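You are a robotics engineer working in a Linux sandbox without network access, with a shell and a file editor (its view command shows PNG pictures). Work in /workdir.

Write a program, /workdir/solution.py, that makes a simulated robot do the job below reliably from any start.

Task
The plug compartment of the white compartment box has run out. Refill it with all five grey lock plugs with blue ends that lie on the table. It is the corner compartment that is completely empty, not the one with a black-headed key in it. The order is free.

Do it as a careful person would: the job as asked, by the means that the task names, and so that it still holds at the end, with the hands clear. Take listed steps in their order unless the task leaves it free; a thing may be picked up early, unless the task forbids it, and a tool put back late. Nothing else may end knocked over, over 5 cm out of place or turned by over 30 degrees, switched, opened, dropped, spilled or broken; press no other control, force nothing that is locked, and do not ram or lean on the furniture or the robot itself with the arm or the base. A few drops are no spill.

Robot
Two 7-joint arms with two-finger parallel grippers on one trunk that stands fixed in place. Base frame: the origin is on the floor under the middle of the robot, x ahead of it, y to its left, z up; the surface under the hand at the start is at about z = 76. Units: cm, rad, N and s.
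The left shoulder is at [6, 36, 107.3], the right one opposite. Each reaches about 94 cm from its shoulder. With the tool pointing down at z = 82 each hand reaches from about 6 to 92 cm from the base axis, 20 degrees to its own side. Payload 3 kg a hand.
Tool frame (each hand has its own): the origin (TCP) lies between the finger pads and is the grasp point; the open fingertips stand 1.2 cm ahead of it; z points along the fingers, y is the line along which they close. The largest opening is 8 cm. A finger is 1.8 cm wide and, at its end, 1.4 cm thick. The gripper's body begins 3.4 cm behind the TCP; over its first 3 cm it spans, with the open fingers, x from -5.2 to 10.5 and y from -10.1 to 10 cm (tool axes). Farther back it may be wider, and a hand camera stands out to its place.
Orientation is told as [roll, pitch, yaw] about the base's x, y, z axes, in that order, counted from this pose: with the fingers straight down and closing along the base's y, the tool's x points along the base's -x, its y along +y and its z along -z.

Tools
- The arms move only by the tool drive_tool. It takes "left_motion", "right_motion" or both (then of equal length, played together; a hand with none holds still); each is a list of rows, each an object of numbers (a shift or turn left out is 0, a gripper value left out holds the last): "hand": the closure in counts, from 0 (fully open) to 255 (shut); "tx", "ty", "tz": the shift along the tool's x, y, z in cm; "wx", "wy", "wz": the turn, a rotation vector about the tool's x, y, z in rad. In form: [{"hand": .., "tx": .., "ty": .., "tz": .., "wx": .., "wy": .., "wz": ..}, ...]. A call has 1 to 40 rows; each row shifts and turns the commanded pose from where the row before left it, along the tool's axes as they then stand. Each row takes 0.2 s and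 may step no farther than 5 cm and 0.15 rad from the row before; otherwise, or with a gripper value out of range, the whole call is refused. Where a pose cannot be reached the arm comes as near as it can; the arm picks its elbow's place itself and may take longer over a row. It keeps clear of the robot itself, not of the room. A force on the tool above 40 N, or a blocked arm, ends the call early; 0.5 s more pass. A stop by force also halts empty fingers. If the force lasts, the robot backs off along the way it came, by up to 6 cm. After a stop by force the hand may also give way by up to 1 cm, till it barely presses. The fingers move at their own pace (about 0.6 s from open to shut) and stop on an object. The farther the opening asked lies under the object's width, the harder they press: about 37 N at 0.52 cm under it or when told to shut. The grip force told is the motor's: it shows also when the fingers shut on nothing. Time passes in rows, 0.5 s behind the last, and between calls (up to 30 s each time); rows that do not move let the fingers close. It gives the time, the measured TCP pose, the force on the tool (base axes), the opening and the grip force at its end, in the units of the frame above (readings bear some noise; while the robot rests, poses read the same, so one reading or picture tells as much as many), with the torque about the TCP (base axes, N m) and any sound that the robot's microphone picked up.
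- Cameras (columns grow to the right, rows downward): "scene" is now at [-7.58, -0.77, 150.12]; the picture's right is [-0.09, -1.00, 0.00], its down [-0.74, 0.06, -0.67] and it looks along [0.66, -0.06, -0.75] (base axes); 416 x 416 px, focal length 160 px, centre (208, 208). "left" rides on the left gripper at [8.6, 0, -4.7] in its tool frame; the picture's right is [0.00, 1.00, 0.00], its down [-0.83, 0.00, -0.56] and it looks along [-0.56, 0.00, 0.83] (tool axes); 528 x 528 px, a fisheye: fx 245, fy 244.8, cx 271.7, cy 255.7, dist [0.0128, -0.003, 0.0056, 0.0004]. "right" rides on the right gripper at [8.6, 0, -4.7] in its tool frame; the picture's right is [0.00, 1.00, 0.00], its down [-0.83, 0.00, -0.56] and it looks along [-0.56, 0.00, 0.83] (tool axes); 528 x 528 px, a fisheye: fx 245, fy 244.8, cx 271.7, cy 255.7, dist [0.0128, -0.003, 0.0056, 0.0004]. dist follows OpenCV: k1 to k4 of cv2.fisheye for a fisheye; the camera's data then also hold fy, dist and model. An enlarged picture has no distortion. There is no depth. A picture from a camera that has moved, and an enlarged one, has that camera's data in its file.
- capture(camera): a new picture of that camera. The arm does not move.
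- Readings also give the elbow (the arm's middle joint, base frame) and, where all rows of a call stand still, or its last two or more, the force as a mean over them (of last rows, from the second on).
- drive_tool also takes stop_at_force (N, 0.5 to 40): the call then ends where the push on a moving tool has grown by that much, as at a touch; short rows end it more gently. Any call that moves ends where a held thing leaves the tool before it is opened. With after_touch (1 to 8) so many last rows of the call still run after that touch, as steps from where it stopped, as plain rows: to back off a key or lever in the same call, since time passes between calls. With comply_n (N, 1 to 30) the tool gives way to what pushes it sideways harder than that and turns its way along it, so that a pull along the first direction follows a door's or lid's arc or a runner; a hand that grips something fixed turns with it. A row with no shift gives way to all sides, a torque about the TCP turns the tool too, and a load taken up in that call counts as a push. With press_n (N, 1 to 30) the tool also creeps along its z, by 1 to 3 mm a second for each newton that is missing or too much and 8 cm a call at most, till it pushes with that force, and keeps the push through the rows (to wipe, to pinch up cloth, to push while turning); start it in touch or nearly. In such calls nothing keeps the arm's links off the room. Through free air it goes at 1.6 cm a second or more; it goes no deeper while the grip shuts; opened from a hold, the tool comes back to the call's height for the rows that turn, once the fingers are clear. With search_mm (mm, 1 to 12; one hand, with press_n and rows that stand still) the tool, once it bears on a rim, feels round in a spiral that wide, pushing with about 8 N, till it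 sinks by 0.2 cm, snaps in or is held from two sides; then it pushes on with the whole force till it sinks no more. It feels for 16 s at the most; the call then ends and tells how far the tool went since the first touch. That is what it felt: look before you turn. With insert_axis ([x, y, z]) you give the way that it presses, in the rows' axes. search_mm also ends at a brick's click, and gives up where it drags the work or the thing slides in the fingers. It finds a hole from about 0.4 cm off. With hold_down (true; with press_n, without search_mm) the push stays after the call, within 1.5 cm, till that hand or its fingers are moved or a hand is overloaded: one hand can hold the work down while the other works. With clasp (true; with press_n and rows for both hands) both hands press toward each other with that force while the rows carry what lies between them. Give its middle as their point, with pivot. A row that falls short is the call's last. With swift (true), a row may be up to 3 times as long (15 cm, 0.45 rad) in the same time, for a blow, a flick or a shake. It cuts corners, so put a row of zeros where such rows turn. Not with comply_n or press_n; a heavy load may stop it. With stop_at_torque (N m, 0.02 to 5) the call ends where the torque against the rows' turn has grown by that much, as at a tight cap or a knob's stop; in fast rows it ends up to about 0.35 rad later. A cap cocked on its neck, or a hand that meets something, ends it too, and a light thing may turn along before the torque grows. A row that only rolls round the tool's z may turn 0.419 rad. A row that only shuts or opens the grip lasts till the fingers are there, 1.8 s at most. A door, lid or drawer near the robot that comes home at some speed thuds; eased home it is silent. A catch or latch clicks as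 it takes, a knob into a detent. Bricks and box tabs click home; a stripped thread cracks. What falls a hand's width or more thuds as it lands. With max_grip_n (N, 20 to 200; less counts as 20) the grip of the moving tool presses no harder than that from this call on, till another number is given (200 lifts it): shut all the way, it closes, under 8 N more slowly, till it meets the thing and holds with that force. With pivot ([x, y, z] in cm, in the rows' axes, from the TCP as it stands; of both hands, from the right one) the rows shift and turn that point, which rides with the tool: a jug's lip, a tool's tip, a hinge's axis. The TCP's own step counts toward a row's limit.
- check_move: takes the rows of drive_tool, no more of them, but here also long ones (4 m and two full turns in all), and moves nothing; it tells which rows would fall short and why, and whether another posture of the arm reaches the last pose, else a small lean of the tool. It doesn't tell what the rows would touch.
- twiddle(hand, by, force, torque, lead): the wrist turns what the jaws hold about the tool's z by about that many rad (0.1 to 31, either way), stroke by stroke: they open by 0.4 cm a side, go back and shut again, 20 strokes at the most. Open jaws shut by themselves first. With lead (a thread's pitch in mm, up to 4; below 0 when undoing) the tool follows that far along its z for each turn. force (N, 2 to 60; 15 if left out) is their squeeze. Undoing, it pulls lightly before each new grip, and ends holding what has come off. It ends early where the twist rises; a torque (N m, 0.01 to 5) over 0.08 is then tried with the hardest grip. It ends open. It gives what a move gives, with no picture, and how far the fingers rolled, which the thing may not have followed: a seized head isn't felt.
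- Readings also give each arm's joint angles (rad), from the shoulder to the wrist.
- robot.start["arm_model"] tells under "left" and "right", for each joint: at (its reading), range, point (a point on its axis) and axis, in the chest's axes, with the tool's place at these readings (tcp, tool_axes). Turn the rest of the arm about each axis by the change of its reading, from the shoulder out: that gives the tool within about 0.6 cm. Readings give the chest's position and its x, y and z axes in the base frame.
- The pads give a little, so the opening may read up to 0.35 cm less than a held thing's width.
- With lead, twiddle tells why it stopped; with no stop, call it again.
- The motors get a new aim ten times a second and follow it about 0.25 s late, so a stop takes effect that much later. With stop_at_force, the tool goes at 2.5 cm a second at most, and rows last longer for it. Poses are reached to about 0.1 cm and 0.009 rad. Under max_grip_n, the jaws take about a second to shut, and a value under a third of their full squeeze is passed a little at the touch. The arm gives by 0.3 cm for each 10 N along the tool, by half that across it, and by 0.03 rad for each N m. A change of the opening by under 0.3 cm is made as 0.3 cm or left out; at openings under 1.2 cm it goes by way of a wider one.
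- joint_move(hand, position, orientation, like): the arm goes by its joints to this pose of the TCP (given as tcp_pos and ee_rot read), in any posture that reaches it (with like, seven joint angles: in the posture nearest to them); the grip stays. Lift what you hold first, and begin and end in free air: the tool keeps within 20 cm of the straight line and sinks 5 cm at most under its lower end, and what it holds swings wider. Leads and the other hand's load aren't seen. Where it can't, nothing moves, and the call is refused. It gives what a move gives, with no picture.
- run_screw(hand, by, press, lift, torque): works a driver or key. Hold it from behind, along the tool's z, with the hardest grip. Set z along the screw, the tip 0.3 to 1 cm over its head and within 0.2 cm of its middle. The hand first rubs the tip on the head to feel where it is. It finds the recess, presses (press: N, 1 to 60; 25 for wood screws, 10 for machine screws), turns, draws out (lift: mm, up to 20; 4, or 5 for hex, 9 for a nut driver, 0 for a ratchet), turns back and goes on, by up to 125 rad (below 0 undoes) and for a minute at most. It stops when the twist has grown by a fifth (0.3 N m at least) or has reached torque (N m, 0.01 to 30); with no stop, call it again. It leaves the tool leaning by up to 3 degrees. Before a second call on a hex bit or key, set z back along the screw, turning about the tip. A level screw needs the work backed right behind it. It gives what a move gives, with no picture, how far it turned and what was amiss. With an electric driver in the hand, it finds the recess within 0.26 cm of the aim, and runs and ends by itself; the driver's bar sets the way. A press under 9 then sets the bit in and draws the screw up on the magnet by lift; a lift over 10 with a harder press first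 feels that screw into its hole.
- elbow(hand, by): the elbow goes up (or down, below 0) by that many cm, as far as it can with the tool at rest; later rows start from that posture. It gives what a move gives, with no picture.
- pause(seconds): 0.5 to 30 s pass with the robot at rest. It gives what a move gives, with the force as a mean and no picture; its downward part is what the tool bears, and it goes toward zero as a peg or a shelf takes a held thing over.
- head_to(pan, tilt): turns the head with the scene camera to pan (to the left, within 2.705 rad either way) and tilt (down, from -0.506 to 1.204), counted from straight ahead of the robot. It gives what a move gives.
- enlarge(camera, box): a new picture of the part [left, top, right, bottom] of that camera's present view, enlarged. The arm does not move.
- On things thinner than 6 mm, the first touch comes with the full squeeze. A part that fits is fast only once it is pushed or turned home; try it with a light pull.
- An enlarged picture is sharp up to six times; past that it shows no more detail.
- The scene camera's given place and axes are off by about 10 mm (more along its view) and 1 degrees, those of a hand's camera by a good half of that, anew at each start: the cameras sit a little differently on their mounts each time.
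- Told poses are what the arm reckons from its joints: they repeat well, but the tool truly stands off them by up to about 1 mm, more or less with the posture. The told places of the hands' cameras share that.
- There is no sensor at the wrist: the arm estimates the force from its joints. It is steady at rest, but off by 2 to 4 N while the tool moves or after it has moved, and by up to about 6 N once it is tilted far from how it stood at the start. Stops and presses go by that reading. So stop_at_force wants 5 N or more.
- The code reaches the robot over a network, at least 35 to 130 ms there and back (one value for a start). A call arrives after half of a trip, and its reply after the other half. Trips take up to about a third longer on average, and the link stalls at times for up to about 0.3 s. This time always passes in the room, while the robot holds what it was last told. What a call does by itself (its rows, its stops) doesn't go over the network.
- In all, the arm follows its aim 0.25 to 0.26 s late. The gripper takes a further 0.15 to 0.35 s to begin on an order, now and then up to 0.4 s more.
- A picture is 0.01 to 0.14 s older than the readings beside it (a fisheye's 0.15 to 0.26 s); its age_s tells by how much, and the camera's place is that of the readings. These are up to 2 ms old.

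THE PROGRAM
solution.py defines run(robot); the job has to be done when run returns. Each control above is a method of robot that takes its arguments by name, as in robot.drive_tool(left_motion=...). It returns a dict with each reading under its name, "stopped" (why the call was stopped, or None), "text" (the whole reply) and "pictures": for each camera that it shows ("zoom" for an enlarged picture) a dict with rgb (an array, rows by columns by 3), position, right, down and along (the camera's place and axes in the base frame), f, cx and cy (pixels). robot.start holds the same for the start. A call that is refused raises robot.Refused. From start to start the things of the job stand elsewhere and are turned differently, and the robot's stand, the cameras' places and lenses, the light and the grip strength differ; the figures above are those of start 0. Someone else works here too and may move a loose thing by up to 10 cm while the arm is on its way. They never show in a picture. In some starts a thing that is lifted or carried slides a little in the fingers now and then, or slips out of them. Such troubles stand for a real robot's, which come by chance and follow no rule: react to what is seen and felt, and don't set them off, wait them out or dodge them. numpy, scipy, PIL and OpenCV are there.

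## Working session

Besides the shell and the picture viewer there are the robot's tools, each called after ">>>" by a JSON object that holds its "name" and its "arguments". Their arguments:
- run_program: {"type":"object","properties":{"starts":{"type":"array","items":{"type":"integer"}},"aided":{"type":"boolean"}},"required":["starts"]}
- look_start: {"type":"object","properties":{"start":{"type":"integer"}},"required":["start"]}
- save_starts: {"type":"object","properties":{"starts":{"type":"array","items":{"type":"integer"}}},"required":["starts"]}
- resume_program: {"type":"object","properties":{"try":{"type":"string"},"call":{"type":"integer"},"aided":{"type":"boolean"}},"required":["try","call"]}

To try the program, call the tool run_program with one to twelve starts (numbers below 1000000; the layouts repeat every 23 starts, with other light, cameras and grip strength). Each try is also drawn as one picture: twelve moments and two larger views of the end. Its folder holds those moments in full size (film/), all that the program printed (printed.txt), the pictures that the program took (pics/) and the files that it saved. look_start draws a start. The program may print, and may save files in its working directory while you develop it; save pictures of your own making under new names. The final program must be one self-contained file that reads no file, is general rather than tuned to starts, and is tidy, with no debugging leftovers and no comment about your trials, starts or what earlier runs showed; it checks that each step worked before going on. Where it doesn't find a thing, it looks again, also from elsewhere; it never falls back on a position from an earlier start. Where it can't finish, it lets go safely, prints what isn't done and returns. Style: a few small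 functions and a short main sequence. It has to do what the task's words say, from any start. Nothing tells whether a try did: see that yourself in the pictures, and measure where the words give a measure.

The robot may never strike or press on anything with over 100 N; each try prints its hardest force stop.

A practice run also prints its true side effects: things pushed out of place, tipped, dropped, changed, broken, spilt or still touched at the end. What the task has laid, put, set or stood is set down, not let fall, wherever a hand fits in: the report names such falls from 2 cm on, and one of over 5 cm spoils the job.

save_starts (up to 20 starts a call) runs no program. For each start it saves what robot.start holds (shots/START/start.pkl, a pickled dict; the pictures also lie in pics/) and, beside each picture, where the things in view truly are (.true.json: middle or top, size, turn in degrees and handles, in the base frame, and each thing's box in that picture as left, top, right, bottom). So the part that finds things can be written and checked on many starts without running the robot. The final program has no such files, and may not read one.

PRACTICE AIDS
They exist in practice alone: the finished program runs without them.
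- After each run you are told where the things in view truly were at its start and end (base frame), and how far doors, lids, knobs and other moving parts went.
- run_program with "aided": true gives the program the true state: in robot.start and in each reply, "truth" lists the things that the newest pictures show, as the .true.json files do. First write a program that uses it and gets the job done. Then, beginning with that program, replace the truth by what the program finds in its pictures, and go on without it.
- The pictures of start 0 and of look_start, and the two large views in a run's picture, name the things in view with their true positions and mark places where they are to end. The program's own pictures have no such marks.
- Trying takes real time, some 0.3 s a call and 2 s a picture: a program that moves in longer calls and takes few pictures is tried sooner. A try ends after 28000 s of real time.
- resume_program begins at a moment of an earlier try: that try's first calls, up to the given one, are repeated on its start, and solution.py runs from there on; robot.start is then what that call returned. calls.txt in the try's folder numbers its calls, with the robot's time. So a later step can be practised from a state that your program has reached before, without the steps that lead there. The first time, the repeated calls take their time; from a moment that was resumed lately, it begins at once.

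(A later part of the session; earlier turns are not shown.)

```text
truly, at the end (base frame, cm): lock plug middle [79.7, 14.9, 77.0], turned 5.0 degrees; full plug compartment top [81.5, 14.8, 76.3], turned 91.0 degrees; lock plug middle [84.2, 14.9, 77.0], turned -164.0 degrees; lock plug middle [81.9, 12.7, 77.0], turned -87.0 degrees; lock plug middle [82.0, 16.9, 77.0], turned 93.0 degrees; lock plug middle [79.0, 14.9, 78.3], turned -179.0 degrees; high-window wafer middle [87.1, 18.2, 76.3], turned 89.0 degrees; high-window wafer middle [88.2, 18.0, 76.4], turned -32.0 degrees; high-window wafer middle [86.9, 19.1, 76.2], turned -75.0 degrees; high-window wafer middle [87.8, 17.4, 76.1], turned 1.0 degrees; high-window wafer middle [89.0, 16.5, 76.3], turned -119.0 degrees; compartment box middle [77.1, 5.7, 78.4], turned 91.0 degrees; high-window wafer middle [88.3, 19.2, 76.5], turned -92.0 degrees; high-window wafer middle [88.9, 17.4, 76.3], turned -135.0 degrees; high-window wafer middle [87.8, 19.7, 76.2], turned -52.0 degrees; high-window wafer middle [89.8, 16.3, 76.2], turned -135.0 degrees
truly, parts that move: second key turns from -150 (shut) to 150 (open) degrees: -37.2 at the start, -37.2 to -37.2 on the way, -37.2 at the end; key ring turns from -150 (shut) to 150 (open) degrees: 30.6 at the start, -40.8 to 30.6 on the way, -39.6 at the end; second key turns from -150 (shut) to 150 (open) degrees: 52.3 at the start, 52.3 to 52.3 on the way, 52.3 at the end; second key turns from -150 (shut) to 150 (open) degrees: 5.3 at the start, 5.3 to 5.3 on the way, 5.3 at the end; second key turns from -150 (shut) to 150 (open) degrees: -49.4 at the start, -49.4 to -49.4 on the way, -49.4 at the end; second key turns from -150 (shut) to 150 (open) degrees: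 -3.5 at the start, -3.5 to -3.5 on the way, -3.5 at the end; second key turns from -150 (shut) to 150 (open) degrees: 37.5 at the start, 37.5 to 37.5 on the way, 37.5 at the end; second key turns from -150 (shut) to 150 (open) degrees: -2.8 at the start, -2.8 to -2.8 on the way, -2.8 at the end
Done: all 5 plugs are in the compartment.

start 1016: the program ran to its end; ended at 474 s after 212 calls; force stops 0; side effects: none; picture: runs/017_start1016/film.png
truly, at the start (base frame, cm): lock plug middle [76.4, 18.6, 76.7], turned 99.0 degrees; full plug compartment top [81.5, 4.8, 76.3], turned 91.0 degrees; lock plug middle [57.3, 3.6, 76.7], turned -20.0 degrees; lock plug middle [52.4, -1.8, 76.7], turned -79.0 degrees; lock plug middle [47.3, -2.3, 76.7], turned 156.0 degrees; lock plug middle [60.1, -5.0, 76.7], turned 161.0 degrees; key pair middle [62.4, 31.4, 79.4], turned 172.0 degrees; key pair middle [60.4, 29.3, 78.2], turned -49.0 degrees; second key middle [56.7, 29.3, 77.3], turned to 52.3 degrees (shut -150.0, open 150.0); key ring middle [57.7, 31.5, 77.6], turned to 30.6 degrees (shut -150.0, open 150.0); key middle [58.9, 29.5, 77.5], turned -149.0 degrees; key ring middle [58.7, 29.6, 76.9], turned to 0.6 degrees (shut -150.0, open 150.0); second key middle [55.9, 32.8, 77.2], turned to -37.2 degrees (shut -150.0, open 150.0); key pair middle [57.7, 26.1, 76.3], turned -62.0 degrees; key pair middle [62.5, 30.9, 77.6], turned 106.0 degrees; key ring middle [65.9, 30.8, 78.8], turned to -6.8 degrees (shut -150.0, open 150.0)
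truly, at the end (base frame, cm): lock plug middle [78.8, 4.7, 77.0], turned 180.0 degrees; full plug compartment top [81.5, 4.8, 76.3], turned 91.0 degrees; lock plug middle [78.8, 4.8, 78.2], turned 1.0 degrees; lock plug middle [81.0, 6.8, 77.0], turned -91.0 degrees; lock plug middle [81.2, 2.3, 77.0], turned -105.0 degrees; lock plug middle [83.2, 4.6, 77.0], turned 151.0 degrees; high-window wafer middle [87.1, 8.2, 76.3], turned 89.0 degrees; high-window wafer middle [88.2, 8.1, 76.4], turned -32.0 degrees; high-window wafer middle [86.9, 9.1, 76.2], turned -75.0 degrees; high-window wafer middle [87.7, 7.4, 76.1], turned 1.0 degrees; high-window wafer middle [89.0, 6.6, 76.3], turned -119.0 degrees; high-window wafer middle [88.3, 9.3, 76.5], turned -92.0 degrees; high-window wafer middle [88.9, 7.4, 76.3], turned -135.0 degrees; compartment box middle [77.1, -4.3, 78.4], turned 91.0 degrees; high-window wafer middle [87.8, 9.7, 76.2], turned -52.0 degrees; high-window wafer middle [89.8, 6.3, 76.2], turned -135.0 degrees
truly, parts that move: second key turns from -150 (shut) to 150 (open) degrees: 52.3 at the start, 52.3 to 52.3 on the way, 52.3 at the end; key ring turns from -150 (shut) to 150 (open) degrees: 30.6 at the start, 30.6 to 30.6 on the way, 30.6 at the end; key ring turns from -150 (shut) to 150 (open) degrees: 0.6 at the start, 0.6 to 0.6 on the way, 0.6 at the end; second key turns from -150 (shut) to 150 (open) degrees: -37.2 at the start, -37.2 to -37.2 on the way, -37.2 at the end; key ring turns from -150 (shut) to 150 (open) degrees: -6.8 at the start, -6.8 to -6.8 on the way, -6.8 at the end; key ring turns from -150 (shut) to 150 (open) degrees: -37.9 at the start, -39.6 to 23.6 on the way, -39.6 at the end; second key turns from -150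 (shut) to 150 (open) degrees: -3.5 at the start, -3.5 to -3.5 on the way, -3.5 at the end; second key turns from -150 (shut) to 150 (open) degrees: 3.8 at the start, 3.8 to 3.8 on the way, 3.8 at the end
Done: all 5 plugs are in the compartment.

start 1017: the program ran to its end; ended at 493 s after 214 calls; force stops 0; side effects: none; picture: runs/017_start1017/film.png
truly, at the start (base frame, cm): lock plug middle [92.2, 35.2, 76.7], turned -103.0 degrees; full plug compartment top [81.5, 9.8, 76.3], turned 91.0 degrees; lock plug middle [54.2, 21.6, 76.7], turned -18.0 degrees; lock plug middle [59.3, 9.5, 76.7], turned 161.0 degrees; lock plug middle [56.9, -7.6, 76.7], turned -53.0 degrees; lock plug middle [62.4, -5.7, 76.7], turned 148.0 degrees; second key middle [51.8, 35.4, 76.4], turned to 5.3 degrees (shut -150.0, open 150.0); second key middle [55.9, 37.8, 77.2], turned to -37.2 degrees (shut -150.0, open 150.0); second key middle [56.7, 34.2, 77.3], turned to 52.3 degrees (shut -150.0, open 150.0); key ring middle [57.7, 36.5, 77.6], turned to 30.6 degrees (shut -150.0, open 150.0); key pair middle [55.8, 39.6, 76.5], turned 28.0 degrees; key pair middle [60.4, 34.3, 78.2], turned -49.0 degrees; second key middle [55.5, 36.4, 76.3], turned to -49.4 degrees (shut -150.0, open 150.0); key pair middle [57.7, 31.1, 76.3], turned -62.0 degrees; key middle [58.9, 34.5, 77.5], turned -149.0 degrees; key pair middle [62.4, 36.4, 79.4], turned 172.0 degrees
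truly, at the end (base frame, cm): lock plug middle [82.2, 9.3, 77.0], turned -57.0 degrees; full plug compartment top [81.5, 9.8, 76.3], turned 91.0 degrees; lock plug middle [81.0, 8.0, 77.0], turned 107.0 degrees; lock plug middle [84.3, 9.9, 77.0], turned 171.0 degrees; lock plug middle [82.7, 12.2, 77.0], turned -72.0 degrees; lock plug middle [78.6, 9.9, 77.0], turned -177.0 degrees; high-window wafer middle [87.1, 13.2, 76.3], turned 89.0 degrees; high-window wafer middle [86.9, 14.1, 76.2], turned -75.0 degrees; high-window wafer middle [88.2, 13.0, 76.4], turned -32.0 degrees; high-window wafer middle [87.8, 12.4, 76.1], turned 1.0 degrees; high-window wafer middle [89.0, 11.5, 76.3], turned -119.0 degrees; high-window wafer middle [88.3, 14.2, 76.5], turned -92.0 degrees; compartment box middle [77.1, 0.7, 78.4], turned 91.0 degrees; high-window wafer middle [88.9, 12.4, 76.3], turned -135.0 degrees; high-window wafer middle [89.8, 11.3, 76.2], turned -135.0 degrees; high-window wafer middle [89.1, 14.3, 76.3], turned -144.0 degrees
truly, parts that move: second key turns from -150 (shut) to 150 (open) degrees: 5.3 at the start, 5.3 to 5.3 on the way, 5.3 at the end; second key turns from -150 (shut) to 150 (open) degrees: -37.2 at the start, -37.2 to -37.2 on the way, -37.2 at the end; second key turns from -150 (shut) to 150 (open) degrees: 52.3 at the start, 52.3 to 52.3 on the way, 52.3 at the end; key ring turns from -150 (shut) to 150 (open) degrees: 30.6 at the start, -40.8 to 30.6 on the way, -39.6 at the end; second key turns from -150 (shut) to 150 (open) degrees: -49.4 at the start, -49.4 to -49.4 on the way, -49.4 at the end; second key turns from -150 (shut) to 150 (open) degrees: -3.5 at the start, -3.5 to -3.5 on the way, -3.5 at the end; second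 key turns from -150 (shut) to 150 (open) degrees: -14 at the start, -14 to -14 on the way, -14 at the end; second key turns from -150 (shut) to 150 (open) degrees: 3.8 at the start, 3.8 to 3.8 on the way, 3.8 at the end
Done: all 5 plugs are in the compartment.

start 1018: the program ran to its end; ended at 620 s after 271 calls; force stops 0; side effects: none; picture: runs/017_start1018/film.png
truly, at the start (base frame, cm): lock plug middle [91.3, 28.0, 76.7], turned 113.0 degrees; full plug compartment top [81.5, 9.8, 76.3], turned 91.0 degrees; lock plug middle [73.0, 24.3, 76.7], turned -70.0 degrees; lock plug middle [43.9, 26.0, 76.7], turned -37.0 degrees; lock plug middle [63.2, 4.7, 76.7], turned 178.0 degrees; lock plug middle [50.1, -2.5, 76.7], turned 128.0 degrees; second key middle [51.8, 35.4, 76.4], turned to 5.3 degrees (shut -150.0, open 150.0); key ring middle [53.0, 37.5, 76.4], turned to 30.3 degrees (shut -150.0, open 150.0); second key middle [56.6, 34.3, 77.3], turned to 52.3 degrees (shut -150.0, open 150.0); second key middle [55.9, 37.8, 77.2], turned to -37.2 degrees (shut -150.0, open 150.0); second key middle [55.4, 36.4, 76.3], turned to -49.4 degrees (shut -150.0, open 150.0); key ring middle [57.7, 36.5, 77.6], turned to 30.6 degrees (shut -150.0, open 150.0); key pair middle [57.7, 31.1, 76.3], turned -62.0 degrees; key pair middle [55.7, 39.6, 76.5], turned 28.0 degrees; key middle [56.9, 28.3, 76.3], turned 117.0 degrees; key pair middle [60.4, 34.3, 78.2], turned -49.0 degrees
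truly, at the end (base frame, cm): lock plug middle [82.7, 8.8, 77.0], turned 127.0 degrees; full plug compartment top [81.6, 9.8, 76.3], turned 91.0 degrees; lock plug middle [82.6, 11.9, 77.0], turned -74.0 degrees; lock plug middle [79.2, 9.8, 78.2], turned 1.0 degrees; lock plug middle [79.2, 9.9, 77.0], turned -179.0 degrees; lock plug middle [81.1, 11.9, 77.0], turned 108.0 degrees; compartment box middle [77.2, 0.7, 78.4], turned 91.0 degrees; high-window wafer middle [80.9, -7.5, 76.4], turned 17.0 degrees; key middle [63.2, 12.5, 76.3], turned -102.0 degrees; raised-window wafer middle [79.6, -8.4, 76.4], turned 53.0 degrees; key middle [84.8, -8.0, 76.6], turned 90.0 degrees; key pair middle [75.5, 28.4, 76.4], turned -4.0 degrees; key ring middle [72.2, 29.4, 76.4], turned to -39.6 degrees (shut -150.0, open 150.0); second key middle [76.4, 33.0, 76.9], turned to 51.1 degrees (shut -150.0, open 150.0); key middle [75.4, 32.6, 76.3], turned -173.0 degrees; second key middle [70.2, 30.5, 76.3], turned to 32.5 degrees (shut -150.0, open 150.0)
truly, parts that move: second key turns from -150 (shut) to 150 (open) degrees: 5.3 at the start, 5.3 to 5.3 on the way, 5.3 at the end; key ring turns from -150 (shut) to 150 (open) degrees: 30.3 at the start, 30.3 to 30.3 on the way, 30.3 at the end; second key turns from -150 (shut) to 150 (open) degrees: 52.3 at the start, 52.3 to 52.3 on the way, 52.3 at the end; second key turns from -150 (shut) to 150 (open) degrees: -37.2 at the start, -37.2 to -37.2 on the way, -37.2 at the end; second key turns from -150 (shut) to 150 (open) degrees: -49.4 at the start, -49.4 to -49.4 on the way, -49.4 at the end; key ring turns from -150 (shut) to 150 (open) degrees: 30.6 at the start, 30.6 to 30.6 on the way, 30.6 at the end;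 key ring turns from -150 (shut) to 150 (open) degrees: -37.9 at the start, -39.6 to 6.9 on the way, -39.6 at the end; second key turns from -150 (shut) to 150 (open) degrees: -3.5 at the start, -3.5 to -3.5 on the way, -3.5 at the end
The step 'transfer' failed: the hand did not arrive: out of reach.
Done: all 5 plugs are in the compartment.

start 1019: the program ran to its end; ended at 480 s after 212 calls; force stops 0; side effects: none; picture: runs/017_start1019/film.png
truly, at the start (base frame, cm): lock plug middle [89.5, 14.7, 76.7], turned 56.0 degrees; full plug compartment top [81.5, -0.2, 76.3], turned 91.0 degrees; lock plug middle [91.9, 23.4, 76.7], turned 155.0 degrees; lock plug middle [68.8, 14.4, 76.7], turned 9.0 degrees; lock plug middle [49.4, -14.2, 76.7], turned 35.0 degrees; lock plug middle [46.6, -0.6, 76.7], turned 63.0 degrees; key pair middle [62.4, 26.4, 79.4], turned 172.0 degrees; key pair middle [60.4, 24.3, 78.2], turned -49.0 degrees; key ring middle [57.7, 26.5, 77.6], turned to 30.6 degrees (shut -150.0, open 150.0); second key middle [56.7, 24.3, 77.3], turned to 52.3 degrees (shut -150.0, open 150.0); second key middle [55.9, 27.8, 77.2], turned to -37.2 degrees (shut -150.0, open 150.0); key middle [58.9, 24.5, 77.5], turned -149.0 degrees; key pair middle [62.5, 25.9, 77.6], turned 106.0 degrees; second key middle [64.6, 28.7, 78.7], turned to 37.5 degrees (shut -150.0, open 150.0); key pair middle [57.7, 21.1, 76.3], turned -62.0 degrees; second key middle [67.5, 27.6, 79.4], turned to 47.5 degrees (shut -150.0, open 150.0)
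truly, at the end (base frame, cm): lock plug middle [82.5, 0.2, 77.0], turned -28.0 degrees; full plug compartment top [81.5, -0.2, 76.3], turned 91.0 degrees; lock plug middle [81.5, -1.6, 77.0], turned 134.0 degrees; lock plug middle [82.5, 3.2, 77.0], turned -7.0 degrees; lock plug middle [79.1, 0.4, 77.0], turned -1.0 degrees; lock plug middle [78.9, -0.9, 77.4], turned 12.0 degrees; high-window wafer middle [87.1, 3.2, 76.3], turned 89.0 degrees; high-window wafer middle [86.9, 4.1, 76.2], turned -75.0 degrees; compartment box middle [77.1, -9.3, 78.4], turned 91.0 degrees; high-window wafer middle [88.2, 3.1, 76.4], turned -32.0 degrees; high-window wafer middle [87.8, 2.4, 76.1], turned 1.0 degrees; high-window wafer middle [88.3, 4.3, 76.5], turned -92.0 degrees; high-window wafer middle [89.0, 1.6, 76.3], turned -119.0 degrees; high-window wafer middle [87.8, 4.7, 76.2], turned -52.0 degrees; high-window wafer middle [88.9, 2.4, 76.3], turned -135.0 degrees; high-window wafer middle [88.2, 5.8, 76.3], turned -99.0 degrees
truly, parts that move: key ring turns from -150 (shut) to 150 (open) degrees: 30.6 at the start, -40.8 to 30.6 on the way, -39.6 at the end; second key turns from -150 (shut) to 150 (open) degrees: 52.3 at the start, 52.3 to 52.3 on the way, 52.3 at the end; second key turns from -150 (shut) to 150 (open) degrees: -37.2 at the start, -37.2 to -37.2 on the way, -37.2 at the end; second key turns from -150 (shut) to 150 (open) degrees: 37.5 at the start, 37.5 to 37.5 on the way, 37.5 at the end; second key turns from -150 (shut) to 150 (open) degrees: 47.5 at the start, 47.5 to 47.5 on the way, 47.5 at the end; second key turns from -150 (shut) to 150 (open) degrees: 5.3 at the start, 5.3 to 5.3 on the way, 5.3 at the end; second key turns from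 -150 (shut) to 150 (open) degrees: -2.8 at the start, -2.8 to -2.8 on the way, -2.8 at the end; second key turns from -150 (shut) to 150 (open) degrees: 39.9 at the start, 39.9 to 39.9 on the way, 39.9 at the end
Done: all 5 plugs are in the compartment.

start 1020: the program ran to its end; ended at 495 s after 217 calls; force stops 1, the hardest at 40 N; side effects: none; picture: runs/017_start1020/film.png
truly, at the start (base frame, cm): lock plug middle [89.2, 21.5, 76.7], turned 23.0 degrees; full plug compartment top [81.5, 9.8, 76.3], turned 91.0 degrees; lock plug middle [59.6, 17.4, 76.7], turned 162.0 degrees; lock plug middle [51.9, 30.0, 76.7], turned -128.0 degrees; lock plug middle [58.5, 12.1, 76.7], turned 158.0 degrees; lock plug middle [51.5, 3.4, 76.7], turned -69.0 degrees; second key middle [55.9, 37.8, 77.2], turned to -37.2 degrees (shut -150.0, open 150.0); key ring middle [57.7, 36.5, 77.6], turned to 30.6 degrees (shut -150.0, open 150.0); second key middle [51.8, 35.4, 76.4], turned to 5.3 degrees (shut -150.0, open 150.0); second key middle [56.6, 34.3, 77.3], turned to 52.3 degrees (shut -150.0, open 150.0); key pair middle [60.4, 34.3, 78.2], turned -49.0 degrees; key ring middle [53.0, 37.5, 76.4], turned to 30.3 degrees (shut -150.0, open 150.0); key pair middle [55.7, 39.6, 76.5], turned 28.0 degrees; key pair middle [62.4, 36.4, 79.4], turned 172.0 degrees; second key middle [55.4, 36.4, 76.3], turned to -49.4 degrees (shut -150.0, open 150.0); key middle [58.9, 34.5, 77.5], turned -149.0 degrees
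truly, at the end (base frame, cm): lock plug middle [83.6, 9.9, 77.0], turned 16.0 degrees; full plug compartment top [81.5, 9.8, 76.3], turned 91.0 degrees; lock plug middle [78.9, 10.0, 77.0], turned -177.0 degrees; lock plug middle [79.2, 10.0, 78.3], turned -179.0 degrees; lock plug middle [81.3, 12.3, 77.0], turned -111.0 degrees; lock plug middle [81.3, 7.6, 77.0], turned -74.0 degrees; compartment box middle [77.1, 0.7, 78.4], turned 91.0 degrees; high-window wafer middle [80.9, -7.4, 76.4], turned 17.0 degrees; centre-window wafer middle [78.4, -8.0, 76.4], turned -45.0 degrees; raised-window wafer middle [79.6, -8.4, 76.4], turned 53.0 degrees; key middle [63.2, 12.5, 76.3], turned -102.0 degrees; key middle [84.8, -7.9, 76.6], turned 90.0 degrees; key pair middle [75.5, 28.4, 76.4], turned -4.0 degrees; key ring middle [72.2, 29.4, 76.4], turned to -39.6 degrees (shut -150.0, open 150.0); second key middle [76.4, 33.0, 76.9], turned to 51.1 degrees (shut -150.0, open 150.0); key middle [75.4, 32.6, 76.3], turned -173.0 degrees
truly, parts that move: second key turns from -150 (shut) to 150 (open) degrees: -37.2 at the start, -37.2 to -37.2 on the way, -37.2 at the end; key ring turns from -150 (shut) to 150 (open) degrees: 30.6 at the start, 30.6 to 30.6 on the way, 30.6 at the end; second key turns from -150 (shut) to 150 (open) degrees: 5.3 at the start, 5.3 to 5.3 on the way, 5.3 at the end; second key turns from -150 (shut) to 150 (open) degrees: 52.3 at the start, 52.3 to 52.3 on the way, 52.3 at the end; key ring turns from -150 (shut) to 150 (open) degrees: 30.3 at the start, 30.3 to 30.3 on the way, 30.3 at the end; second key turns from -150 (shut) to 150 (open) degrees: -49.4 at the start, -49.4 to -49.4 on the way, -49.4 at the end; key ring turns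 from -150 (shut) to 150 (open) degrees: -37.9 at the start, -39.6 to 30.3 on the way, -39.6 at the end; second key turns from -150 (shut) to 150 (open) degrees: -3.5 at the start, -3.5 to -3.5 on the way, -3.5 at the end
Done: all 5 plugs are in the compartment.

start 1021: the program ran to its end; ended at 473 s after 213 calls; force stops 0; side effects: none; picture: runs/017_start1021/film.png
truly, at the start (base frame, cm): lock plug middle [86.6, 26.6, 76.7], turned 153.0 degrees; full plug compartment top [86.5, 9.8, 76.3], turned 91.0 degrees; lock plug middle [76.7, 20.0, 76.7], turned -113.0 degrees; lock plug middle [57.7, 11.4, 76.7], turned -74.0 degrees; lock plug middle [52.5, 2.8, 76.7], turned -103.0 degrees; lock plug middle [67.6, -1.9, 76.7], turned 121.0 degrees; second key middle [56.8, 35.4, 76.4], turned to 5.3 degrees (shut -150.0, open 150.0); key ring middle [58.0, 37.5, 76.4], turned to 30.3 degrees (shut -150.0, open 150.0); second key middle [61.7, 34.2, 77.3], turned to 52.3 degrees (shut -150.0, open 150.0); second key middle [60.9, 37.8, 77.2], turned to -37.2 degrees (shut -150.0, open 150.0); key ring middle [62.7, 36.5, 77.6], turned to 30.6 degrees (shut -150.0, open 150.0); second key middle [60.5, 36.4, 76.3], turned to -49.4 degrees (shut -150.0, open 150.0); key pair middle [60.8, 39.6, 76.5], turned 28.0 degrees; key pair middle [65.4, 34.3, 78.2], turned -49.0 degrees; key pair middle [62.7, 31.1, 76.3], turned -62.0 degrees; key middle [63.9, 34.5, 77.5], turned -149.0 degrees
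truly, at the end (base frame, cm): lock plug middle [86.4, 9.4, 77.0], turned 151.0 degrees; full plug compartment top [86.5, 9.8, 76.3], turned 91.0 degrees; lock plug middle [84.0, 6.1, 77.0], turned -1.0 degrees; lock plug middle [85.4, 8.5, 77.0], turned 146.0 degrees; lock plug middle [86.1, 11.7, 77.0], turned 175.0 degrees; lock plug middle [89.3, 11.1, 77.0], turned -162.0 degrees; compartment box middle [82.1, 0.7, 78.4], turned 91.0 degrees; key middle [68.2, 12.5, 76.3], turned -102.0 degrees; key pair middle [80.5, 28.3, 76.4], turned -4.0 degrees; raised-window wafer middle [84.6, -8.4, 76.4], turned 53.0 degrees; key ring middle [77.2, 29.4, 76.4], turned to -39.6 degrees (shut -150.0, open 150.0); key middle [89.7, -8.0, 76.6], turned 90.0 degrees; second key middle [75.2, 30.4, 76.3], turned to 32.5 degrees (shut -150.0, open 150.0); second key middle [74.0, 30.4, 76.9], turned to 24.1 degrees (shut -150.0, open 150.0); second key middle [81.4, 32.9, 76.9], turned to 51.1 degrees (shut -150.0, open 150.0); key middle [80.4, 32.6, 76.3], turned -173.0 degrees
truly, parts that move: second key turns from -150 (shut) to 150 (open) degrees: 5.3 at the start, 5.3 to 5.3 on the way, 5.3 at the end; key ring turns from -150 (shut) to 150 (open) degrees: 30.3 at the start, 30.3 to 30.3 on the way, 30.3 at the end; second key turns from -150 (shut) to 150 (open) degrees: 52.3 at the start, 52.3 to 52.3 on the way, 52.3 at the end; second key turns from -150 (shut) to 150 (open) degrees: -37.2 at the start, -37.2 to -37.2 on the way, -37.2 at the end; key ring turns from -150 (shut) to 150 (open) degrees: 30.6 at the start, 30.6 to 30.6 on the way, 30.6 at the end; second key turns from -150 (shut) to 150 (open) degrees: -49.4 at the start, -49.4 to -49.4 on the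 way, -49.4 at the end; second key turns from -150 (shut) to 150 (open) degrees: -3.5 at the start, -3.5 to 51.1 on the way, 51.1 at the end; key ring turns from -150 (shut) to 150 (open) degrees: -37.9 at the start, -39.6 to 30.6 on the way, -39.6 at the end
Done: all 5 plugs are in the compartment.

start 1022: the program ran to its end; ended at 483 s after 213 calls; force stops 0; side effects: none; picture: runs/017_start1022/film.png
truly, at the start (base frame, cm): lock plug middle [89.6, 14.9, 76.7], turned 128.0 degrees; full plug compartment top [81.5, 4.8, 76.3], turned 91.0 degrees; lock plug middle [91.7, 24.0, 76.7], turned -127.0 degrees; lock plug middle [59.5, -6.7, 76.7], turned -174.0 degrees; lock plug middle [51.3, 6.6, 76.7], turned -79.0 degrees; lock plug middle [47.0, 2.4, 76.7], turned -159.0 degrees; second key middle [56.7, 29.3, 77.3], turned to 52.3 degrees (shut -150.0, open 150.0); second key middle [51.8, 30.4, 76.4], turned to 5.3 degrees (shut -150.0, open 150.0); key ring middle [57.7, 31.5, 77.6], turned to 30.6 degrees (shut -150.0, open 150.0); key pair middle [60.4, 29.3, 78.2], turned -49.0 degrees; second key middle [55.9, 32.8, 77.2], turned to -37.2 degrees (shut -150.0, open 150.0); key ring middle [53.0, 32.5, 76.4], turned to 30.3 degrees (shut -150.0, open 150.0); key ring middle [55.9, 29.3, 76.3], turned to 6.9 degrees (shut -150.0, open 150.0); key pair middle [57.7, 26.1, 76.3], turned -62.0 degrees; key middle [56.9, 23.3, 76.3], turned 117.0 degrees; second key middle [55.4, 31.4, 76.3], turned to -49.4 degrees (shut -150.0, open 150.0)
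truly, at the end (base frame, cm): lock plug middle [82.0, 7.4, 77.0], turned 91.0 degrees; full plug compartment top [81.5, 4.9, 76.3], turned 91.0 degrees; lock plug middle [84.2, 3.9, 77.0], turned 153.0 degrees; lock plug middle [79.2, 5.0, 78.3], turned 1.0 degrees; lock plug middle [81.7, 2.8, 77.0], turned -90.0 degrees; compartment box middle [77.1, -4.2, 78.4], turned 91.0 degrees; high-window wafer middle [80.9, -12.4, 76.4], turned 17.0 degrees; key middle [63.2, 7.5, 76.3], turned -102.0 degrees; raised-window wafer middle [79.6, -13.3, 76.4], turned 53.0 degrees; key middle [84.8, -12.9, 76.6], turned 90.0 degrees; key pair middle [75.5, 23.4, 76.4], turned -4.0 degrees; key ring middle [72.2, 24.4, 76.4], turned to -39.6 degrees (shut -150.0, open 150.0); second key middle [76.4, 28.0, 76.9], turned to 51.1 degrees (shut -150.0, open 150.0); key middle [75.4, 27.6, 76.3], turned -173.0 degrees; second key middle [70.2, 25.5, 76.3], turned to 32.5 degrees (shut -150.0, open 150.0); second key middle [69.0, 25.5, 76.9], turned to 24.1 degrees (shut -150.0, open 150.0)
truly, parts that move: second key turns from -150 (shut) to 150 (open) degrees: 52.3 at the start, 52.3 to 52.3 on the way, 52.3 at the end; second key turns from -150 (shut) to 150 (open) degrees: 5.3 at the start, 5.3 to 5.3 on the way, 5.3 at the end; key ring turns from -150 (shut) to 150 (open) degrees: 30.6 at the start, 30.6 to 30.6 on the way, 30.6 at the end; second key turns from -150 (shut) to 150 (open) degrees: -37.2 at the start, -37.2 to -37.2 on the way, -37.2 at the end; key ring turns from -150 (shut) to 150 (open) degrees: 30.3 at the start, 30.3 to 30.3 on the way, 30.3 at the end; key ring turns from -150 (shut) to 150 (open) degrees: 6.9 at the start, 6.9 to 6.9 on the way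, 6.9 at the end; second key turns from -150 (shut) to 150 (open) degrees: -49.4 at the start, -49.4 to -49.4 on the way, -49.4 at the end; second key turns from -150 (shut) to 150 (open) degrees: -3.5 at the start, -3.5 to -3.5 on the way, -3.5 at the end
Done: all 5 plugs are in the compartment.

start 1023: the program ran to its end; ended at 494 s after 215 calls; force stops 0; side effects: none; picture: runs/017_start1023/film.png
truly, at the start (base frame, cm): lock plug middle [89.6, 51.0, 76.7], turned 169.0 degrees; full plug compartment top [81.5, 14.8, 76.3], turned 91.0 degrees; lock plug middle [83.4, 35.6, 76.7], turned 30.0 degrees; lock plug middle [48.4, 39.9, 76.7], turned -78.0 degrees; lock plug middle [57.8, 3.4, 76.7], turned 149.0 degrees; lock plug middle [56.1, 19.2, 76.7], turned -174.0 degrees; key pair middle [33.0, 60.1, 76.3], turned 92.0 degrees; key ring middle [33.2, 56.5, 76.3], turned to 6.0 degrees (shut -150.0, open 150.0); second key middle [33.9, 54.3, 76.4], turned to 20.0 degrees (shut -150.0, open 150.0); lock shell middle [47.5, 70.1, 77.2], turned -80.0 degrees; lock shell middle [47.5, 66.8, 77.2], turned -139.0 degrees; lock shell middle [47.5, 63.5, 77.2], turned -92.0 degrees; lock shell middle [51.0, 70.1, 77.2], turned -82.0 degrees; lock shell middle [51.0, 66.8, 77.2], turned 135.0 degrees; lock shell middle [51.0, 63.5, 77.2], turned 102.0 degrees; key middle [63.2, 17.5, 76.3], turned -102.0 degrees
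truly, at the end (base frame, cm): lock plug middle [83.7, 15.0, 77.0], turned 166.0 degrees; full plug compartment top [81.5, 14.8, 76.3], turned 91.0 degrees; lock plug middle [81.2, 12.7, 77.0], turned 91.0 degrees; lock plug middle [82.5, 17.2, 77.5], turned -8.0 degrees; lock plug middle [81.1, 16.6, 77.0], turned -89.0 degrees; lock plug middle [79.1, 14.7, 77.0], turned -179.0 degrees; compartment box middle [77.1, 5.7, 78.4], turned 91.0 degrees; high-window wafer middle [80.9, -2.5, 76.4], turned 17.0 degrees; centre-window wafer middle [78.4, -3.1, 76.4], turned -45.0 degrees; raised-window wafer middle [79.6, -3.4, 76.4], turned 53.0 degrees; key middle [63.2, 17.5, 76.3], turned -102.0 degrees; key middle [84.8, -3.0, 76.6], turned 90.0 degrees; key pair middle [75.5, 33.3, 76.4], turned -4.0 degrees; key ring middle [72.2, 34.4, 76.4], turned to -39.6 degrees (shut -150.0, open 150.0); second key middle [76.4, 37.9, 76.9], turned to 51.1 degrees (shut -150.0, open 150.0); key middle [75.4, 37.6, 76.3], turned -173.0 degrees
truly, parts that move: key ring turns from -150 (shut) to 150 (open) degrees: 6 at the start, -39.6 to 30.6 on the way, -39.6 at the end; second key turns from -150 (shut) to 150 (open) degrees: 20 at the start, -2.8 to 51.1 on the way, 51.1 at the end; second key turns from -150 (shut) to 150 (open) degrees: -37.2 at the start, -37.2 to -37.2 on the way, -37.2 at the end; second key turns from -150 (shut) to 150 (open) degrees: -3.5 at the start, -3.5 to -3.5 on the way, -3.5 at the end; second key turns from -150 (shut) to 150 (open) degrees: 37.5 at the start, 37.5 to 37.5 on the way, 37.5 at the end; second key turns from -150 (shut) to 150 (open) degrees: -2.8 at the start, -2.8 to -2.8 on the way, -2.8 at the end; second key turns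 from -150 (shut) to 150 (open) degrees: 39.9 at the start, 39.9 to 39.9 on the way, 39.9 at the end; second key turns from -150 (shut) to 150 (open) degrees: 52.3 at the start, 52.3 to 52.3 on the way, 52.3 at the end
Done: all 5 plugs are in the compartment.
```

```bash
cd /workdir && cmp solution.py dev/final_v1.py && wc -l solution.py && ls runs | tail -20
```

```text
845 solution.py
013_start28
014_start40
015_start23
015_start25
015_start30
015_start33
016_start34
016_start40
017_start1012
017_start1013
017_start1014
017_start1015
017_start1016
017_start1017
017_start1018
017_start1019
017_start1020
017_start1021
017_start1022
017_start1023
```

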